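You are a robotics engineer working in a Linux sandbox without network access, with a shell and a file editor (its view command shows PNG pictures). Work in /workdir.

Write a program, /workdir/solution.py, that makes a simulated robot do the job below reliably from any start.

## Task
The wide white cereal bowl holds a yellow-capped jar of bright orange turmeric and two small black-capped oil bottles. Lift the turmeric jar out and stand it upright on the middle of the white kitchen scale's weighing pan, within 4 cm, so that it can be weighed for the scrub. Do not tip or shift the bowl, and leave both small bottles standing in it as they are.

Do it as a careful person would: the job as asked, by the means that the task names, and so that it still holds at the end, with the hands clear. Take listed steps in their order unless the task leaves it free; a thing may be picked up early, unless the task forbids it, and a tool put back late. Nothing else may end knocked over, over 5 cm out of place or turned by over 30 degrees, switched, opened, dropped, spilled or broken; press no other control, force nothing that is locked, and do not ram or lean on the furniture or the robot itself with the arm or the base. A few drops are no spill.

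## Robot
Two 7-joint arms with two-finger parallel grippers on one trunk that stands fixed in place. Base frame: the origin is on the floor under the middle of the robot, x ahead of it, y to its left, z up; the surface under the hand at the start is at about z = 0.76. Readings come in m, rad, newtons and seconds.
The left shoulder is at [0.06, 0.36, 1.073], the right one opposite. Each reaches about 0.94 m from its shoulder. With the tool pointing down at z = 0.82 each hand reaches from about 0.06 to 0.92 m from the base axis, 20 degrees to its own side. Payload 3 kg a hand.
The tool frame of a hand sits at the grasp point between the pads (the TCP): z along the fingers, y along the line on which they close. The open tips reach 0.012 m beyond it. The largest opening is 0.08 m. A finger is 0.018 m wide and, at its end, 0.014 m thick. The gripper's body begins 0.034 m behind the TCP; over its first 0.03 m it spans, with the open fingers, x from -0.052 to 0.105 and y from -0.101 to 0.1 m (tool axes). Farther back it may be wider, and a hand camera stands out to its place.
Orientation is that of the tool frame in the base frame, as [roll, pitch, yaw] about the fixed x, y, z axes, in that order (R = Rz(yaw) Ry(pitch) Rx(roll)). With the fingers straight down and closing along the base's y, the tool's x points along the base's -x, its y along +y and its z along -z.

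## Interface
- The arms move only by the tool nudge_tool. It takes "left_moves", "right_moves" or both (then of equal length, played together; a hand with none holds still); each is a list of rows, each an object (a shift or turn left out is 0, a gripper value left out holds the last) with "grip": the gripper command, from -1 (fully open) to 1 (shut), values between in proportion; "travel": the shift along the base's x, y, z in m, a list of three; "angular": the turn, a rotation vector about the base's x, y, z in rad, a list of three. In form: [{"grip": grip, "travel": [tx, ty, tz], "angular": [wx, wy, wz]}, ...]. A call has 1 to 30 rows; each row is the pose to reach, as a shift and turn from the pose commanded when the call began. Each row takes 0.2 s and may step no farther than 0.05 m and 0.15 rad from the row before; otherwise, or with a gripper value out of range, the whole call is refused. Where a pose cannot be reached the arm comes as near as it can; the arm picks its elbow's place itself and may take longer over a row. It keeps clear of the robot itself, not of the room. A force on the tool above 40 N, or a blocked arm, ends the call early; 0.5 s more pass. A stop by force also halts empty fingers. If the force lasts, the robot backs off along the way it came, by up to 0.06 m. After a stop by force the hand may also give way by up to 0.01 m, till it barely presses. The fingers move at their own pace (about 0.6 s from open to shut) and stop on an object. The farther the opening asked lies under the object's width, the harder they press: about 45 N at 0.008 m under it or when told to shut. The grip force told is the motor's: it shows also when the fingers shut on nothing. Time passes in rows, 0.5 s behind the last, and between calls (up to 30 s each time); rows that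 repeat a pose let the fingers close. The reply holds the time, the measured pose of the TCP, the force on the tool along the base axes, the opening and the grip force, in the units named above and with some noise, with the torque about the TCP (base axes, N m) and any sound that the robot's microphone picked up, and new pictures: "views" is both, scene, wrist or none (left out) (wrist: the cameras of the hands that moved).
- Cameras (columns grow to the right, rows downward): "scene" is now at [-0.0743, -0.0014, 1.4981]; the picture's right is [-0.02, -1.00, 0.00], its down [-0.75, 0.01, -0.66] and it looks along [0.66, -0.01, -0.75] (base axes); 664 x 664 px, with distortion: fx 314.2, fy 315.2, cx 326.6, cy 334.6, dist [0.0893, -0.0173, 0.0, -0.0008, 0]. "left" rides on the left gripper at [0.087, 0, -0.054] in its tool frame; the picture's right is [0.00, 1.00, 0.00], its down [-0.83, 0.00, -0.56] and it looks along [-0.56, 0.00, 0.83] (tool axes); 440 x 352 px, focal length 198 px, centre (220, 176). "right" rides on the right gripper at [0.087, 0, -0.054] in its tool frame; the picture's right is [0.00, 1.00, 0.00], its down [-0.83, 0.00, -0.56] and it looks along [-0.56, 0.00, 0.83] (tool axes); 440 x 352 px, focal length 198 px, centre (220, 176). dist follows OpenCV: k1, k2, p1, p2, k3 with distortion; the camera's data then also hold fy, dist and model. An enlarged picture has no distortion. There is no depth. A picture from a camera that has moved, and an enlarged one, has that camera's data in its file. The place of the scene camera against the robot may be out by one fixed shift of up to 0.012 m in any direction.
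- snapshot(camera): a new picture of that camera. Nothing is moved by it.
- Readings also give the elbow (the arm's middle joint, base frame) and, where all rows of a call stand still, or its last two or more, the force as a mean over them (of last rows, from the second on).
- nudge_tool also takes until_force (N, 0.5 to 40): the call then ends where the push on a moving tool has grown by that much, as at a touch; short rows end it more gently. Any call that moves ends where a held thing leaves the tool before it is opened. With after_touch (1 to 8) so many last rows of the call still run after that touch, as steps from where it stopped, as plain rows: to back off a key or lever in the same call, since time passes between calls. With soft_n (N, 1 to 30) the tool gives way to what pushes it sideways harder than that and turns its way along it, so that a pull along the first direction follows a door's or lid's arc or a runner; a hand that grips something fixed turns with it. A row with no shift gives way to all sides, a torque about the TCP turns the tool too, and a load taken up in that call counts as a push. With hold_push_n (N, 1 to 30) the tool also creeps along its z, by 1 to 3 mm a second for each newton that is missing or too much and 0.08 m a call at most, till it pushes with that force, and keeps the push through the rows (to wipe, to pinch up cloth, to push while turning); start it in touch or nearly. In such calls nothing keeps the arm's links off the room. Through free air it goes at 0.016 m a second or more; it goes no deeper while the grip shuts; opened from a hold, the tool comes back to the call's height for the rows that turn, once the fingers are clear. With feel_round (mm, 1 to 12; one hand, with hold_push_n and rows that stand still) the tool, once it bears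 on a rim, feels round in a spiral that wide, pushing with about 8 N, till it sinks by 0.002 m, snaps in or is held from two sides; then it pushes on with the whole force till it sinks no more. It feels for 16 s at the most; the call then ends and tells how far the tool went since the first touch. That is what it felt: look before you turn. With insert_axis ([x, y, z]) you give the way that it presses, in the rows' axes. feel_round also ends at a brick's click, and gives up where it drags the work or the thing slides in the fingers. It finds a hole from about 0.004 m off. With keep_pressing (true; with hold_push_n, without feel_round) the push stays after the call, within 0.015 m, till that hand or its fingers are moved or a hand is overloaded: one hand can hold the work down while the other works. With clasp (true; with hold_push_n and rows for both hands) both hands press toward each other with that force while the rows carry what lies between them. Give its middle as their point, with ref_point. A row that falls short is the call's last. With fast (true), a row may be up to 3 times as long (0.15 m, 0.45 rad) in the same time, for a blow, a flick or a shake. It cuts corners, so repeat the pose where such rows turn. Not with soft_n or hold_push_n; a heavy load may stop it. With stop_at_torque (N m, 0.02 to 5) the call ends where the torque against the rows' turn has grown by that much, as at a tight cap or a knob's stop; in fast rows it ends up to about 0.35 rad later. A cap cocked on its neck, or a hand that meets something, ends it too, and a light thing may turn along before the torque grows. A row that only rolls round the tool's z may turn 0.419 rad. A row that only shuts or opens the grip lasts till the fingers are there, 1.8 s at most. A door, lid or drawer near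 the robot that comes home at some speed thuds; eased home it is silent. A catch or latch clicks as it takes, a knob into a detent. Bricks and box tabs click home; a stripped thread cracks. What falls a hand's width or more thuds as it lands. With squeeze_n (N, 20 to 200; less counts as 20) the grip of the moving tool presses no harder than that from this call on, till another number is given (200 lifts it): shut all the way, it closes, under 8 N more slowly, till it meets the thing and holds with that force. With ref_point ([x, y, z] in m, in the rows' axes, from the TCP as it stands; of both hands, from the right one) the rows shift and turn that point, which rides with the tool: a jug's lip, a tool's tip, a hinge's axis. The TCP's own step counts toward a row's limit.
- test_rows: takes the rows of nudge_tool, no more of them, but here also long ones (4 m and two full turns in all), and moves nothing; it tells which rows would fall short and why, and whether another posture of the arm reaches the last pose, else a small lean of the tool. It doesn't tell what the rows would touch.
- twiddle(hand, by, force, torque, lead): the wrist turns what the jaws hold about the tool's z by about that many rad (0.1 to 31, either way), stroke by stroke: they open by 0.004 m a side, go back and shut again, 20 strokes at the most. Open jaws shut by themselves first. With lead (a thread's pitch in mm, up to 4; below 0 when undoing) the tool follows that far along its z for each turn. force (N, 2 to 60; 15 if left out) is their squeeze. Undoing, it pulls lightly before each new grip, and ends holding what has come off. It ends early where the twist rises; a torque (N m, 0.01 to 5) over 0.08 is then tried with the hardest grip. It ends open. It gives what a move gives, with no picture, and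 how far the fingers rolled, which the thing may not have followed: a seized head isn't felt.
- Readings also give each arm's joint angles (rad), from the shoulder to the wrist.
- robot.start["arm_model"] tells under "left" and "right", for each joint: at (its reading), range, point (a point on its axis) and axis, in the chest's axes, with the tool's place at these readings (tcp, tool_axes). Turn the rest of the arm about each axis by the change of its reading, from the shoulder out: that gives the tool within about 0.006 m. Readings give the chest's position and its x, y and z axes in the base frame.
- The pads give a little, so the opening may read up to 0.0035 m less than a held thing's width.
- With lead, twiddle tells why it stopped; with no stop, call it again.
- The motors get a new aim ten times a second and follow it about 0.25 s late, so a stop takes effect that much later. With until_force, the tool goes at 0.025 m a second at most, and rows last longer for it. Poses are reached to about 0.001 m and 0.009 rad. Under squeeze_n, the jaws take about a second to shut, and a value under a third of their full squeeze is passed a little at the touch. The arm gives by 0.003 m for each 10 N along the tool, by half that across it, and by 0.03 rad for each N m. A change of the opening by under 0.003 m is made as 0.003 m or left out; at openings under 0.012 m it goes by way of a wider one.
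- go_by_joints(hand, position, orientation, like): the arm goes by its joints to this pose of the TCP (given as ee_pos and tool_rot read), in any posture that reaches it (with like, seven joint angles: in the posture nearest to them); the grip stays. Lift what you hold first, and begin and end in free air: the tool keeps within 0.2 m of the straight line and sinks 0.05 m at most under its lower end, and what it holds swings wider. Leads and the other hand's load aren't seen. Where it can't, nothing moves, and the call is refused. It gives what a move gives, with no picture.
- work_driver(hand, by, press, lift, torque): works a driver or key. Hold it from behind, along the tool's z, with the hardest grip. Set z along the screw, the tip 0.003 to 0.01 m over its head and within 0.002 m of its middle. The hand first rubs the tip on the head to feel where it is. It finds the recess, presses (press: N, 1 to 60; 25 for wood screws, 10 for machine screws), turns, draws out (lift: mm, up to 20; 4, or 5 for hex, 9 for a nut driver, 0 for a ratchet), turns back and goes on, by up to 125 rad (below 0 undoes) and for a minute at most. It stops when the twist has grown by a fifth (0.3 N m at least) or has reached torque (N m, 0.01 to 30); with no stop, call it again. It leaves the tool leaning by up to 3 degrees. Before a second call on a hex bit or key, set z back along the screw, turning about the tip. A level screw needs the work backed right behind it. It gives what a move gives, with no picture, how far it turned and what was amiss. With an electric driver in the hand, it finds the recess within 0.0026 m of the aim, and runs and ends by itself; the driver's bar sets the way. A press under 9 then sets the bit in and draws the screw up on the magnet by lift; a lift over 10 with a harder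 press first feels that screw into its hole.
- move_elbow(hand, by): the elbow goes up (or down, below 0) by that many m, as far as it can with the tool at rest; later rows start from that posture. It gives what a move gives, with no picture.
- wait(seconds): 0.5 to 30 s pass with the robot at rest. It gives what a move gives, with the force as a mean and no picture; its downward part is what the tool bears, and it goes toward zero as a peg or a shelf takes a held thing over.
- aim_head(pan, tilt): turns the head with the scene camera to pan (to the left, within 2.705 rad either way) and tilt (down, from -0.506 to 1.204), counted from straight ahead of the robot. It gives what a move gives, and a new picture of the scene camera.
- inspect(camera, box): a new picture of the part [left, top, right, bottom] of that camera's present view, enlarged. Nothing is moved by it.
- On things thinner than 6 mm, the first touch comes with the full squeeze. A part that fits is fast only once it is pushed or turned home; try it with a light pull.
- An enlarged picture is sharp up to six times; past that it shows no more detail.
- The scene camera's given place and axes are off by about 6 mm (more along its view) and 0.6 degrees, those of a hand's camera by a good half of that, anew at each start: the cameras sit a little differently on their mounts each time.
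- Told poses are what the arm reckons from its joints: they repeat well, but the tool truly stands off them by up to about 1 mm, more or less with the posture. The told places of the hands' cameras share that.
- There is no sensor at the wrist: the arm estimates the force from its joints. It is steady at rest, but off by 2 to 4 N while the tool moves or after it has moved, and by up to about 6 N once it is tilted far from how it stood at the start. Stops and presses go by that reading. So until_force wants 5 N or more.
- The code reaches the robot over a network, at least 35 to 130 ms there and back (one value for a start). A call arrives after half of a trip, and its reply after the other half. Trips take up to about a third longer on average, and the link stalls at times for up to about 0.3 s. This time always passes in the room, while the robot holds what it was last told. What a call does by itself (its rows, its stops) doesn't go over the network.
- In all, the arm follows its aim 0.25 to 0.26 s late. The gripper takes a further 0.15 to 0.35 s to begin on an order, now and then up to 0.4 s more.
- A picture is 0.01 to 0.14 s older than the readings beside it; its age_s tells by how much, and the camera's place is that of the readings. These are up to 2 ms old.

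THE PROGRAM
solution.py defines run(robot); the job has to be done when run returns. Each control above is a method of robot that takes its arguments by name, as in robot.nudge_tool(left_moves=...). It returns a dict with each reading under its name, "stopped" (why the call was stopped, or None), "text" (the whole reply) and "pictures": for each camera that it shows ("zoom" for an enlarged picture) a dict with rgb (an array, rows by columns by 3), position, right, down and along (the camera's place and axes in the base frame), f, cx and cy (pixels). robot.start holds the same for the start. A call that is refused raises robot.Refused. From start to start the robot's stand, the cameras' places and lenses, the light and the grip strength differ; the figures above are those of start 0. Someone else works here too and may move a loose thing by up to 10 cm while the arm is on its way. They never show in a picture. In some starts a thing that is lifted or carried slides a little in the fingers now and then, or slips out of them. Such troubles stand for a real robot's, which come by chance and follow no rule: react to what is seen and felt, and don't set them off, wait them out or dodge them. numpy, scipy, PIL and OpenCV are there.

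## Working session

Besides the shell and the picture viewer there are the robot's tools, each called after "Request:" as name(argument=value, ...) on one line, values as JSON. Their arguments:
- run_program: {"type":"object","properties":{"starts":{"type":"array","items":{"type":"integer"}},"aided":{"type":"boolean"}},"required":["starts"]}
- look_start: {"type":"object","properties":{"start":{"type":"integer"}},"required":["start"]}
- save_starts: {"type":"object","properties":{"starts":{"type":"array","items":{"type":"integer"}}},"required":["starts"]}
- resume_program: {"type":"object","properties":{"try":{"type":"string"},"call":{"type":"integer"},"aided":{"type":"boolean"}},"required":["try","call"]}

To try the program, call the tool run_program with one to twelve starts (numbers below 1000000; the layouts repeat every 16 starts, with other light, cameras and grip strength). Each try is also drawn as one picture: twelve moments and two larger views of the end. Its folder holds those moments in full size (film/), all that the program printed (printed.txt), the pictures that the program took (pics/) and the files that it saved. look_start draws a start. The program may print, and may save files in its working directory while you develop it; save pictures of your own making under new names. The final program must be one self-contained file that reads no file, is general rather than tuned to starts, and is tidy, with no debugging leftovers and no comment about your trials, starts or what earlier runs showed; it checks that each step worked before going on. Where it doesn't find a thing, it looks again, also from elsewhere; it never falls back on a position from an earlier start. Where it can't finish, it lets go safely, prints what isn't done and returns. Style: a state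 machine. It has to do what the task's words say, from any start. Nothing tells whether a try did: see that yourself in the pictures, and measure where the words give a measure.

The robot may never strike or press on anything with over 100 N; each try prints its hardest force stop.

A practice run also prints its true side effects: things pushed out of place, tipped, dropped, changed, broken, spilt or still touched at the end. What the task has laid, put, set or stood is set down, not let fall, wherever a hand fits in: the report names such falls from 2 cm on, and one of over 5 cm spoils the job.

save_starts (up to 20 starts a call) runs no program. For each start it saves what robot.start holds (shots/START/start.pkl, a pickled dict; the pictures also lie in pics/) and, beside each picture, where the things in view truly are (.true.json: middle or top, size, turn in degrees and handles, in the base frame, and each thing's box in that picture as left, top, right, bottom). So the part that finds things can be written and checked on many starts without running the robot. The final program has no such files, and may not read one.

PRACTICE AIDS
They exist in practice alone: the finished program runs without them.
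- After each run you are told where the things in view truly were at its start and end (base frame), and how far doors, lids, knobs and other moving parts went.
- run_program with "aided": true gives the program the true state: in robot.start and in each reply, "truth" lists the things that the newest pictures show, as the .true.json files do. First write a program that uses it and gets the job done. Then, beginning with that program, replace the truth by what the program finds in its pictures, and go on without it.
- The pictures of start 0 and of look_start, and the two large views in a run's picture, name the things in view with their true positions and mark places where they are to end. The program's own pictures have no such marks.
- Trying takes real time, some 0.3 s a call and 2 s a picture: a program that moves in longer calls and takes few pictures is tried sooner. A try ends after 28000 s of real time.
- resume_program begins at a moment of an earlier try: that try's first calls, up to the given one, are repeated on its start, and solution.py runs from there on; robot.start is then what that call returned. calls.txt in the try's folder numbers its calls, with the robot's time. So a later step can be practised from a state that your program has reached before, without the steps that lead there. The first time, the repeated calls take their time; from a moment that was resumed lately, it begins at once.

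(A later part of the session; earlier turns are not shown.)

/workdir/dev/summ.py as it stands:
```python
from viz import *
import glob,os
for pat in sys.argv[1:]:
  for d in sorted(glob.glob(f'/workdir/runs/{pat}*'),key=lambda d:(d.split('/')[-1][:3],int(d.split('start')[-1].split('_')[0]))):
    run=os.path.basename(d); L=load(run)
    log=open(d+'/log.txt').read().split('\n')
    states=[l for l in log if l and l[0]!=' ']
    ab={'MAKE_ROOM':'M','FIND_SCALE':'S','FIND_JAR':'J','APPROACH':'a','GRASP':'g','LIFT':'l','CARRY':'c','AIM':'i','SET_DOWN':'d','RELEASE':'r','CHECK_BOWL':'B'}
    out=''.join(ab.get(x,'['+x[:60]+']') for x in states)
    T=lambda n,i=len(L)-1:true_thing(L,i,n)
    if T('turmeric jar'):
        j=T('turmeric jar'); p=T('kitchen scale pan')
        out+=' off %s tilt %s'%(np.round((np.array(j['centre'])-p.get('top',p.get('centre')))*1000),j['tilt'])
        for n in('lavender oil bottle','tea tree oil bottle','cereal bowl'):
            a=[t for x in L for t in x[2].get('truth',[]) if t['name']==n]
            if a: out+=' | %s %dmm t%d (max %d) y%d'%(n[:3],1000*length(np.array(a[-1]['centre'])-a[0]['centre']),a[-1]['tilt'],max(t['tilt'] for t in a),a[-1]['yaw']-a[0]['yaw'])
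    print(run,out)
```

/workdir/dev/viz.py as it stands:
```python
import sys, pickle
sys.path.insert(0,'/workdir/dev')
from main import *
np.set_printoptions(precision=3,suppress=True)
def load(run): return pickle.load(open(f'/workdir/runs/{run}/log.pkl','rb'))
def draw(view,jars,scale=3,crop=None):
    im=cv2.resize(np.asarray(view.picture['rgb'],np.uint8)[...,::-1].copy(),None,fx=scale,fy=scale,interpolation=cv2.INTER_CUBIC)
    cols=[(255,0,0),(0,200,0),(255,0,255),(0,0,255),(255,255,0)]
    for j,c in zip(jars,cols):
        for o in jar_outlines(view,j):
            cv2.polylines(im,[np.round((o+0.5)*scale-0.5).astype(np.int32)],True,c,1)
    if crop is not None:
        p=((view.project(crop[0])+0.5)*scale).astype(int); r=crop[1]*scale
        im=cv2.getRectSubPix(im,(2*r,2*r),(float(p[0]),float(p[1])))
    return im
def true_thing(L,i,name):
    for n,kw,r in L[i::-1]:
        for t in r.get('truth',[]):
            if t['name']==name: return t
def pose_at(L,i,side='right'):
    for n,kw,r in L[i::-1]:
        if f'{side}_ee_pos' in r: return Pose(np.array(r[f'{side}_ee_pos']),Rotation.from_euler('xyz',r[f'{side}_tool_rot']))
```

Request:
run_program(starts=[0,1,4,7,10,16], aided=true)

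```text
start 0: the program ran to its end; ended at 59 s after 39 calls; force stops 0; side effects: none; picture: runs/014_start0/film.png
truly, at the start (base frame, m): turmeric jar middle [0.53, 0.083, 0.82], turned -90.0 degrees; kitchen scale pan top [0.743, -0.175, 0.778], turned -90.0 degrees; cereal bowl middle [0.53, 0.1, 0.794], turned -90.0 degrees; lavender oil bottle middle [0.539, 0.118, 0.809], turned -87.0 degrees; tea tree oil bottle middle [0.508, 0.112, 0.812], turned -95.0 degrees; lid middle [0.531, 0.086, 0.864], turned -90.0 degrees; lid middle [0.539, 0.118, 0.843], turned -87.0 degrees; lid middle [0.508, 0.113, 0.846], turned -95.0 degrees; mixing spatula middle [0.72, 0.125, 0.762], turned -12.0 degrees; kitchen scale tare button middle [0.639, -0.23, 0.779], slid to -0.0 (shut 0.0, open 0.002); large measuring spoon middle [0.765, 0.258, 0.769], turned 20.0 degrees; kitchen scale middle [0.725, -0.175, 0.769], turned -90.0 degrees; quilted glass jar middle [0.761, 0.351, 0.811], turned -90.0 degrees; medium measuring spoon middle [0.759, 0.05, 0.766], turned 7.0 degrees; small measuring spoon middle [0.741, 0.001, 0.765], turned -2.0 degrees; honey bottle middle [0.766, 0.441, 0.788], turned -66.0 degrees
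truly, at the end (base frame, m): turmeric jar middle [0.745, -0.179, 0.828], turned -101.0 degrees; kitchen scale pan top [0.743, -0.175, 0.778], turned -90.0 degrees; cereal bowl middle [0.53, 0.1, 0.794], turned -90.0 degrees; lavender oil bottle middle [0.54, 0.117, 0.808], turned -83.0 degrees; tea tree oil bottle middle [0.511, 0.106, 0.808], turned -102.0 degrees; kitchen scale tare button middle [0.639, -0.23, 0.779], slid to -0.0 (shut 0.0, open 0.002); lid middle [0.745, -0.179, 0.872], turned -101.0 degrees; vanilla cap middle [0.71, 0.645, 0.858], turned -78.0 degrees; kitchen scale middle [0.725, -0.175, 0.769], turned -90.0 degrees; lid middle [0.511, 0.106, 0.843], turned -102.0 degrees; lid middle [0.54, 0.117, 0.843], turned -83.0 degrees; vanilla extract bottle middle [0.71, 0.645, 0.811], turned -78.0 degrees
truly, parts that move: kitchen scale tare button slides from 0 (shut) to 2 (open) mm: -0 at the start, -0 to -0 on the way, -0 at the end
Done: the turmeric jar stands on the middle of the scale's pan.

start 1: the program ran to its end; ended at 61 s after 39 calls; force stops 0; side effects: none; picture: runs/014_start1/film.png
truly, at the start (base frame, m): turmeric jar middle [0.48, 0.133, 0.82], turned -90.0 degrees; kitchen scale pan top [0.693, -0.125, 0.778], turned -90.0 degrees; cereal bowl middle [0.48, 0.15, 0.794], turned -90.0 degrees; lavender oil bottle middle [0.489, 0.168, 0.809], turned -87.0 degrees; tea tree oil bottle middle [0.458, 0.162, 0.812], turned -95.0 degrees; kitchen scale tare button middle [0.589, -0.18, 0.779], slid to -0.0 (shut 0.0, open 0.002); lid middle [0.481, 0.136, 0.864], turned -90.0 degrees; lid middle [0.489, 0.168, 0.843], turned -87.0 degrees; kitchen scale middle [0.675, -0.125, 0.769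], turned -90.0 degrees; lid middle [0.458, 0.163, 0.846], turned -95.0 degrees; quilted glass jar middle [0.711, 0.401, 0.811], turned -90.0 degrees; mixing spatula middle [0.67, 0.175, 0.762], turned -12.0 degrees; large measuring spoon middle [0.715, 0.308, 0.769], turned 20.0 degrees; medium measuring spoon middle [0.709, 0.1, 0.766], turned 7.0 degrees; honey bottle middle [0.716, 0.491, 0.788], turned -66.0 degrees; small measuring spoon middle [0.691, 0.051, 0.765], turned -2.0 degrees
truly, at the end (base frame, m): turmeric jar middle [0.693, -0.128, 0.828], turned -100.0 degrees; kitchen scale pan top [0.693, -0.125, 0.778], turned -90.0 degrees; cereal bowl middle [0.48, 0.15, 0.794], turned -90.0 degrees; lavender oil bottle middle [0.491, 0.167, 0.808], turned -82.0 degrees; tea tree oil bottle middle [0.461, 0.157, 0.808], turned -100.0 degrees; kitchen scale tare button middle [0.589, -0.18, 0.779], slid to -0.0 (shut 0.0, open 0.002); lid middle [0.693, -0.128, 0.872], turned -100.0 degrees; vanilla cap middle [0.66, 0.695, 0.858], turned -78.0 degrees; kitchen scale middle [0.675, -0.125, 0.769], turned -90.0 degrees; vanilla extract bottle middle [0.66, 0.695, 0.811], turned -78.0 degrees; metal screw band middle [0.685, 0.598, 0.768], turned -60.0 degrees; honey bottle middle [0.716, 0.491, 0.788], turned -66.0 degrees; flat metal lid middle [0.685, 0.598, 0.761], turned -76.0 degrees
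truly, parts that move: kitchen scale tare button slides from 0 (shut) to 2 (open) mm: -0 at the start, -0 to -0 on the way, -0 at the end
Done: the turmeric jar stands on the middle of the scale's pan.

start 4: the program ran to its end; ended at 40 s after 25 calls; force stops 0; side effects: none; picture: runs/014_start4/film.png
truly, at the start (base frame, m): turmeric jar middle [0.48, 0.133, 0.82], turned -90.0 degrees; kitchen scale pan top [0.693, -0.125, 0.778], turned -90.0 degrees; cereal bowl middle [0.48, 0.15, 0.794], turned -90.0 degrees; lavender oil bottle middle [0.489, 0.168, 0.809], turned -87.0 degrees; tea tree oil bottle middle [0.458, 0.162, 0.812], turned -95.0 degrees; lid middle [0.481, 0.136, 0.864], turned -90.0 degrees; lid middle [0.489, 0.168, 0.843], turned -87.0 degrees; lid middle [0.458, 0.163, 0.846], turned -95.0 degrees; kitchen scale tare button middle [0.589, -0.18, 0.779], slid to -0.0 (shut 0.0, open 0.002); kitchen scale middle [0.675, -0.125, 0.769], turned -90.0 degrees; mixing spatula middle [0.67, 0.175, 0.762], turned -12.0 degrees; large measuring spoon middle [0.715, 0.308, 0.769], turned 20.0 degrees; quilted glass jar middle [0.711, 0.401, 0.811], turned -90.0 degrees; medium measuring spoon middle [0.709, 0.1, 0.766], turned 7.0 degrees; small measuring spoon middle [0.691, 0.051, 0.765], turned -2.0 degrees; honey bottle middle [0.716, 0.491, 0.788], turned -66.0 degrees
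truly, at the end (base frame, m): turmeric jar middle [0.695, -0.127, 0.828], turned -95.0 degrees; kitchen scale pan top [0.693, -0.125, 0.778], turned -90.0 degrees; cereal bowl middle [0.48, 0.15, 0.794], turned -90.0 degrees; lavender oil bottle middle [0.49, 0.167, 0.809], turned -86.0 degrees; tea tree oil bottle middle [0.461, 0.156, 0.808], turned -100.0 degrees; kitchen scale tare button middle [0.589, -0.18, 0.779], slid to -0.0 (shut 0.0, open 0.002); lid middle [0.695, -0.127, 0.872], turned -95.0 degrees; vanilla cap middle [0.66, 0.695, 0.858], turned -78.0 degrees; kitchen scale middle [0.675, -0.125, 0.769], turned -90.0 degrees; vanilla extract bottle middle [0.66, 0.695, 0.811], turned -78.0 degrees; metal screw band middle [0.685, 0.598, 0.768], turned -60.0 degrees; honey bottle middle [0.716, 0.491, 0.788], turned -66.0 degrees; flat metal lid middle [0.685, 0.598, 0.761], turned -76.0 degrees
truly, parts that move: kitchen scale tare button slides from 0 (shut) to 2 (open) mm: -0 at the start, -0 to -0 on the way, -0 at the end
Done: the turmeric jar stands on the middle of the scale's pan.

start 7: the program ran to its end; ended at 42 s after 27 calls; force stops 0; side effects: none; picture: runs/014_start7/film.png
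truly, at the start (base frame, m): turmeric jar middle [0.48, 0.133, 0.82], turned -90.0 degrees; kitchen scale pan top [0.693, -0.125, 0.778], turned -90.0 degrees; cereal bowl middle [0.48, 0.15, 0.794], turned -90.0 degrees; lavender oil bottle middle [0.489, 0.168, 0.809], turned -87.0 degrees; tea tree oil bottle middle [0.458, 0.162, 0.812], turned -95.0 degrees; lid middle [0.481, 0.136, 0.864], turned -90.0 degrees; lid middle [0.489, 0.168, 0.843], turned -87.0 degrees; lid middle [0.458, 0.163, 0.846], turned -95.0 degrees; kitchen scale tare button middle [0.589, -0.18, 0.779], slid to -0.0 (shut 0.0, open 0.002); mixing spatula middle [0.67, 0.175, 0.762], turned -12.0 degrees; medium measuring spoon middle [0.709, 0.1, 0.766], turned 7.0 degrees; large measuring spoon middle [0.715, 0.308, 0.769], turned 20.0 degrees; small measuring spoon middle [0.691, 0.051, 0.765], turned -2.0 degrees; quilted glass jar middle [0.711, 0.401, 0.811], turned -90.0 degrees; kitchen scale middle [0.675, -0.125, 0.769], turned -90.0 degrees; honey bottle middle [0.716, 0.491, 0.788], turned -66.0 degrees
truly, at the end (base frame, m): turmeric jar middle [0.693, -0.132, 0.828], turned -100.0 degrees; kitchen scale pan top [0.693, -0.125, 0.778], turned -90.0 degrees; cereal bowl middle [0.48, 0.15, 0.794], turned -90.0 degrees; lavender oil bottle middle [0.49, 0.167, 0.808], turned -86.0 degrees; tea tree oil bottle middle [0.461, 0.156, 0.808], turned -99.0 degrees; kitchen scale tare button middle [0.589, -0.18, 0.779], slid to -0.0 (shut 0.0, open 0.002); lid middle [0.693, -0.132, 0.872], turned -100.0 degrees; vanilla cap middle [0.66, 0.695, 0.858], turned -78.0 degrees; kitchen scale middle [0.675, -0.125, 0.769], turned -90.0 degrees; vanilla extract bottle middle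 [0.66, 0.695, 0.811], turned -78.0 degrees; metal screw band middle [0.685, 0.598, 0.768], turned -60.0 degrees; honey bottle middle [0.716, 0.491, 0.788], turned -66.0 degrees; flat metal lid middle [0.685, 0.598, 0.761], turned -76.0 degrees
truly, parts that move: kitchen scale tare button slides from 0 (shut) to 2 (open) mm: -0 at the start, -0 to -0 on the way, -0 at the end
Done: the turmeric jar stands on the middle of the scale's pan.

start 10: the program ran to its end; ended at 40 s after 25 calls; force stops 0; side effects: none; picture: runs/014_start10/film.png
truly, at the start (base frame, m): turmeric jar middle [0.48, 0.133, 0.82], turned -90.0 degrees; kitchen scale pan top [0.693, -0.125, 0.778], turned -90.0 degrees; cereal bowl middle [0.48, 0.15, 0.794], turned -90.0 degrees; lavender oil bottle middle [0.489, 0.168, 0.809], turned -87.0 degrees; tea tree oil bottle middle [0.458, 0.162, 0.812], turned -95.0 degrees; lid middle [0.489, 0.168, 0.843], turned -87.0 degrees; lid middle [0.481, 0.136, 0.864], turned -90.0 degrees; lid middle [0.458, 0.163, 0.846], turned -95.0 degrees; kitchen scale tare button middle [0.589, -0.18, 0.779], slid to -0.0 (shut 0.0, open 0.002); kitchen scale middle [0.675, -0.125, 0.769], turned -90.0 degrees; mixing spatula middle [0.67, 0.175, 0.762], turned -12.0 degrees; quilted glass jar middle [0.711, 0.401, 0.811], turned -90.0 degrees; large measuring spoon middle [0.715, 0.308, 0.769], turned 20.0 degrees; medium measuring spoon middle [0.709, 0.1, 0.766], turned 7.0 degrees; small measuring spoon middle [0.691, 0.051, 0.765], turned -2.0 degrees; honey bottle middle [0.716, 0.491, 0.788], turned -66.0 degrees
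truly, at the end (base frame, m): turmeric jar middle [0.688, -0.128, 0.828], turned -99.0 degrees; kitchen scale pan top [0.693, -0.125, 0.778], turned -90.0 degrees; cereal bowl middle [0.48, 0.15, 0.794], turned -90.0 degrees; lavender oil bottle middle [0.49, 0.167, 0.808], turned -86.0 degrees; tea tree oil bottle middle [0.461, 0.156, 0.808], turned -99.0 degrees; kitchen scale tare button middle [0.589, -0.18, 0.779], slid to -0.0 (shut 0.0, open 0.002); lid middle [0.688, -0.128, 0.872], turned -99.0 degrees; vanilla cap middle [0.66, 0.695, 0.858], turned -78.0 degrees; kitchen scale middle [0.675, -0.125, 0.769], turned -90.0 degrees; vanilla extract bottle middle [0.66, 0.695, 0.811], turned -78.0 degrees; metal screw band middle [0.685, 0.598, 0.768], turned -60.0 degrees; honey bottle middle [0.716, 0.491, 0.788], turned -66.0 degrees; flat metal lid middle [0.685, 0.598, 0.761], turned -76.0 degrees
truly, parts that move: kitchen scale tare button slides from 0 (shut) to 2 (open) mm: -0 at the start, -0 to -0 on the way, -0 at the end
Done: the turmeric jar stands on the middle of the scale's pan.

start 16: the program ran to its end; ended at 40 s after 25 calls; force stops 0; side effects: none; picture: runs/014_start16/film.png
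truly, at the start (base frame, m): turmeric jar middle [0.53, 0.083, 0.82], turned -90.0 degrees; kitchen scale pan top [0.743, -0.175, 0.778], turned -90.0 degrees; cereal bowl middle [0.53, 0.1, 0.794], turned -90.0 degrees; lavender oil bottle middle [0.539, 0.118, 0.809], turned -87.0 degrees; tea tree oil bottle middle [0.508, 0.112, 0.812], turned -95.0 degrees; lid middle [0.531, 0.086, 0.864], turned -90.0 degrees; lid middle [0.539, 0.118, 0.843], turned -87.0 degrees; lid middle [0.508, 0.113, 0.846], turned -95.0 degrees; kitchen scale tare button middle [0.639, -0.23, 0.779], slid to -0.0 (shut 0.0, open 0.002); kitchen scale middle [0.725, -0.175, 0.769], turned -90.0 degrees; mixing spatula middle [0.72, 0.125, 0.762], turned -12.0 degrees; quilted glass jar middle [0.761, 0.351, 0.811], turned -90.0 degrees; large measuring spoon middle [0.765, 0.258, 0.769], turned 20.0 degrees; medium measuring spoon middle [0.759, 0.05, 0.766], turned 7.0 degrees; small measuring spoon middle [0.741, 0.001, 0.765], turned -2.0 degrees; honey bottle middle [0.766, 0.441, 0.788], turned -66.0 degrees
truly, at the end (base frame, m): turmeric jar middle [0.744, -0.176, 0.828], turned -100.0 degrees; kitchen scale pan top [0.743, -0.175, 0.778], turned -90.0 degrees; cereal bowl middle [0.53, 0.1, 0.794], turned -90.0 degrees; lavender oil bottle middle [0.54, 0.117, 0.808], turned -86.0 degrees; tea tree oil bottle middle [0.511, 0.106, 0.808], turned -97.0 degrees; kitchen scale tare button middle [0.639, -0.23, 0.779], slid to -0.0 (shut 0.0, open 0.002); lid middle [0.744, -0.176, 0.872], turned -100.0 degrees; kitchen scale middle [0.725, -0.175, 0.769], turned -90.0 degrees; lid middle [0.51, 0.106, 0.843], turned -97.0 degrees; lid middle [0.54, 0.115, 0.843], turned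 -86.0 degrees; vanilla extract bottle middle [0.71, 0.645, 0.811], turned -78.0 degrees
truly, parts that move: kitchen scale tare button slides from 0 (shut) to 2 (open) mm: -0 at the start, -0 to -0 on the way, -0 at the end
Done: the turmeric jar stands on the middle of the scale's pan.
```

```bash
cd /workdir/dev && python summ.py 014; cd ..; grep -v snapshot runs/014_start0/log.txt | cut -c1-150 | sed -n 10,60p; echo ====; grep -v snapshot runs/014_start1/log.txt | cut -c1-150| sed -n 10,24p;  echo ====; grep -v snapshot runs/014_start7/log.txt | cut -c1-150| sed -n 3,40p
```

```text
014_start0 MSJaglrJaglcidrJB[END []] off [ 2. -4. 50.] tilt 0 | lav 1mm t0 (max 2) y4 | tea 7mm t0 (max 8) y-7 | cer 0mm t0 (max 0) y0
014_start1 MSJaglrJaglcidrJB[END []] off [ 0. -3. 50.] tilt 0 | lav 2mm t0 (max 2) y5 | tea 7mm t0 (max 6) y-5 | cer 0mm t0 (max 0) y0
014_start4 MSJaglcidrJB[END []] off [ 2. -2. 50.] tilt 0 | lav 1mm t3 (max 3) y1 | tea 7mm t1 (max 1) y-5 | cer 0mm t0 (max 0) y0
014_start7 MSJaglcidrJB[END []] off [ 0. -7. 50.] tilt 0 | lav 1mm t3 (max 3) y1 | tea 7mm t1 (max 1) y-4 | cer 0mm t0 (max 0) y0
014_start10 MSJaglcidrJB[END []] off [-5. -3. 50.] tilt 0 | lav 1mm t3 (max 3) y1 | tea 7mm t1 (max 2) y-4 | cer 0mm t0 (max 0) y0
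014_start16 MSJaglcidrJB[END []] off [ 1. -1. 50.] tilt 0 | lav 1mm t3 (max 3) y1 | tea 7mm t1 (max 1) y-2 | cer 0mm t0 (max 0) y0
    jar [0.53  0.085 0.863] [0.024 0.022 0.999] bowl [0.53  0.098 0.828] [0.508 0.11  0.854] [0.539 0.117 0.854] mount [ 0.001 -0.     0.003]
GRASP
   8 16.0 [0.5292, 0.0843, 0.8441] 0.066 0.0  
   10 17.8 [0.5291, 0.0845, 0.8443] 0.0413 45.1  
    held [-0.003 -0.001 -0.017] [-0.049 -0.018 -0.999] pan [ 0.747 -0.179  0.778]
LIFT
   11 18.9 [0.5296, 0.085, 0.8655] 0.0386 44.3  
      true jar [0.53  0.085 0.82 ] tilt 9 rel [ 0.     0.    -0.046]
      MOVED tea tree oil bottle [ 0.     0.002 -0.002] yaw -97.0 tilt 8
   13 20.1 [0.5298, 0.0849, 0.8655] 0.0386 44.8 stopped in row 2 (right hand): the force on the tool changed by as muc 
    held [-0.007  0.001  0.003] [-0.128 -0.004 -0.992] pan [ 0.747 -0.179  0.778]
RELEASE
   14 22.3 [0.5298, 0.0849, 0.8655] 0.0657 0.1  
   15 23.9 [0.5294, 0.0849, 0.926] 0.0657 0.1  
FIND_JAR
   16 25.0 [0.5291, 0.0848, 0.9249] 0.0795 0.1  
   17 26.9 [0.4938, 0.1528, 0.9856] 0.0795 0.1  
    jar [0.527 0.092 0.868] [0.035 0.075 0.997] bowl [0.529 0.098 0.828] [0.507 0.119 0.854] [0.535 0.123 0.854] mount [ 0.001 -0.     0.002]
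APPROACH
   19 28.5 [0.494, 0.1525, 0.9856] 0.0657 0.0  
   20 30.6 [0.5259, 0.0905, 0.9091] 0.0657 0.0  
    jar [0.528 0.091 0.863] [-0.038  0.115  0.993] bowl [0.529 0.098 0.828] [0.507 0.119 0.854] [0.535 0.123 0.854] mount [ 0.001 -0.     0.002]
GRASP
   22 33.9 [0.5291, 0.0886, 0.8447] 0.0657 0.0  
   24 35.7 [0.529, 0.0886, 0.8448] 0.0416 45.3  
    held [-0.007  0.001 -0.015] [-0.196  0.031 -0.98 ] pan [ 0.747 -0.179  0.778]
LIFT
   25 36.9 [0.5286, 0.0881, 0.866] 0.0416 45.0  
      true jar [0.53  0.085 0.841] tilt 9 rel [ 0.001 -0.003 -0.025]
      MOVED tea tree oil bottle [ 0.002 -0.003 -0.001] yaw -100.0 tilt 5
    held [-0.007  0.001 -0.015] [-0.181  0.024 -0.983] pan [ 0.747 -0.179  0.778]
CARRY
   27 41.2 [0.7487, -0.1819, 0.897] 0.0416 44.9  
      true jar [ 0.749 -0.181  0.872] tilt 2 rel [ 0.     0.001 -0.025]
      MOVED tea tree oil bottle [ 0.001 -0.005 -0.001] yaw -102.0 tilt 0
AIM
    held [-0.008  0.002 -0.014] [-0.19   0.026 -0.982] pan [ 0.744 -0.176  0.778]
SET_DOWN
   29 43.0 [0.7446, -0.182, 0.8685] 0.0416 45.4  
      true jar [ 0.745 -0.181  0.843] tilt 2 rel [ 0.     0.001 -0.026]
   30 44.6 [0.746, -0.1815, 0.8539] 0.0416 45.2 stopped in row 6 (right hand): the force on the tool changed by as muc 
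      true jar [ 0.746 -0.18   0.828] tilt 2 rel [ 0.     0.002 -0.026]
    held [-0.008  0.002 -0.014] [-0.199  0.02  -0.98 ] pan [ 0.744 -0.176  0.778]
RELEASE
   32 47.0 [0.7459, -0.1814, 0.8539] 0.0657 0.1  
   33 48.6 [0.7466, -0.193, 0.9126] 0.0657 0.0  
FIND_JAR
   34 49.7 [0.7467, -0.1931, 0.9126] 0.0795 0.1  
   35 51.6 [0.7361, -0.1086, 0.9861] 0.0795 0.0  
    jar [ 0.744 -0.179  0.866] [0.058 0.036 0.998] bowl [0.529 0.098 0.828] [0.507 0.119 0.854] [0.535 0.123 0.854] mount [ 0.001 -0.001  0.002]
CHECK_BOWL
====
    jar [0.48  0.135 0.863] [0.009 0.028 1.   ] bowl [0.481 0.147 0.828] [0.458 0.162 0.854] [0.489 0.166 0.854] mount [0.001 0.    0.007]
GRASP
   8 15.1 [0.4809, 0.1339, 0.8439] 0.066 0.0  
   10 16.8 [0.4808, 0.1341, 0.844] 0.042 29.3  
    held [-0.003  0.    -0.017] [-0.052 -0.013 -0.999] pan [ 0.694 -0.122  0.778]
LIFT
   11 18.7 [0.4809, 0.1338, 0.8662] 0.0387 28.6  
      true jar [0.48  0.134 0.821] tilt 7 rel [-0.001  0.    -0.045]
      MOVED tea tree oil bottle [ 0.001  0.002 -0.001] yaw -96.0 tilt 6
   13 20.0 [0.4814, 0.1346, 0.8649] 0.0387 28.9 stopped in row 2 (right hand): the force on the tool changed by as muc 
    held [-0.006  0.     0.003] [-0.101 -0.025 -0.995] pan [ 0.694 -0.122  0.778]
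RELEASE
   14 22.6 [0.4812, 0.1347, 0.8649] 0.0657 0.1  
   15 24.2 [0.4813, 0.1344, 0.9249] 0.0657 0.2  
FIND_JAR
====
FIND_SCALE
FIND_JAR
   5 8.6 [0.4283, 0.2103, 0.9848] 0.08 0.1  
    jar [0.481 0.134 0.865] [ 0.014 -0.006  1.   ] bowl [0.481 0.146 0.828] [0.458 0.161 0.854] [0.488 0.165 0.854] mount [ 0.003 -0.002 -0.006]
APPROACH
   7 10.0 [0.4281, 0.2102, 0.9851] 0.0659 0.0  
   8 12.6 [0.4817, 0.1346, 0.9061] 0.0659 0.0  
    jar [0.48  0.133 0.866] [0.01  0.014 1.   ] bowl [0.481 0.146 0.828] [0.458 0.161 0.854] [0.488 0.165 0.854] mount [ 0.003 -0.002 -0.006]
GRASP
   10 15.7 [0.4797, 0.1333, 0.8462] 0.0659 0.1  
   12 17.8 [0.4797, 0.1334, 0.8464] 0.0421 20.8  
    held [-0.002 -0.    -0.018] [-0.038 -0.011 -0.999] pan [ 0.693 -0.127  0.778]
LIFT
   13 19.0 [0.4797, 0.1328, 0.8679] 0.0421 20.6  
      true jar [0.48  0.133 0.841] tilt 3 rel [ 0.     0.    -0.027]
    held [-0.002  0.001 -0.017] [-0.039 -0.009 -0.999] pan [ 0.693 -0.127  0.778]
CARRY
   15 23.4 [0.6944, -0.1282, 0.8971] 0.0394 20.3  
      true jar [ 0.695 -0.131  0.862] tilt 10 rel [ 0.001 -0.003 -0.035]
      MOVED tea tree oil bottle [ 0.003 -0.006 -0.004] yaw -99.0 tilt 1
AIM
    held [-0.005  0.001 -0.008] [-0.207 -0.001 -0.978] pan [ 0.691 -0.125  0.778]
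SET_DOWN
   17 24.9 [0.693, -0.1291, 0.8739] 0.0389 18.4  
      true jar [ 0.693 -0.127  0.837] tilt 5 rel [ 0.     0.002 -0.037]
   18 26.4 [0.6932, -0.129, 0.8659] 0.0387 18.5 stopped in row 5 (right hand): the force on the tool changed by as muc 
      true jar [ 0.693 -0.127  0.829] tilt 5 rel [-0.     0.002 -0.037]
    held [-0.011  0.001 -0.002] [-0.338 -0.012 -0.941] pan [ 0.691 -0.125  0.778]
RELEASE
   20 29.1 [0.6925, -0.1284, 0.866] 0.0658 0.1  
      true jar [ 0.693 -0.132  0.828] tilt 0 rel [ 0.    -0.004 -0.038]
   21 30.7 [0.6938, -0.1414, 0.9248] 0.0658 0.0  
FIND_JAR
   22 31.6 [0.6937, -0.1413, 0.9247] 0.0798 0.0  
   23 34.4 [0.6849, -0.05, 0.9848] 0.0798 0.0  
    jar [ 0.694 -0.132  0.866] [-0.045 -0.029  0.999] bowl [0.481 0.146 0.828] [0.458 0.161 0.854] [0.488 0.165 0.854] mount [ 0.002 -0.002 -0.005]
CHECK_BOWL
   25 37.5 [0.4401, 0.2034, 0.9848] 0.0798 0.1  
```

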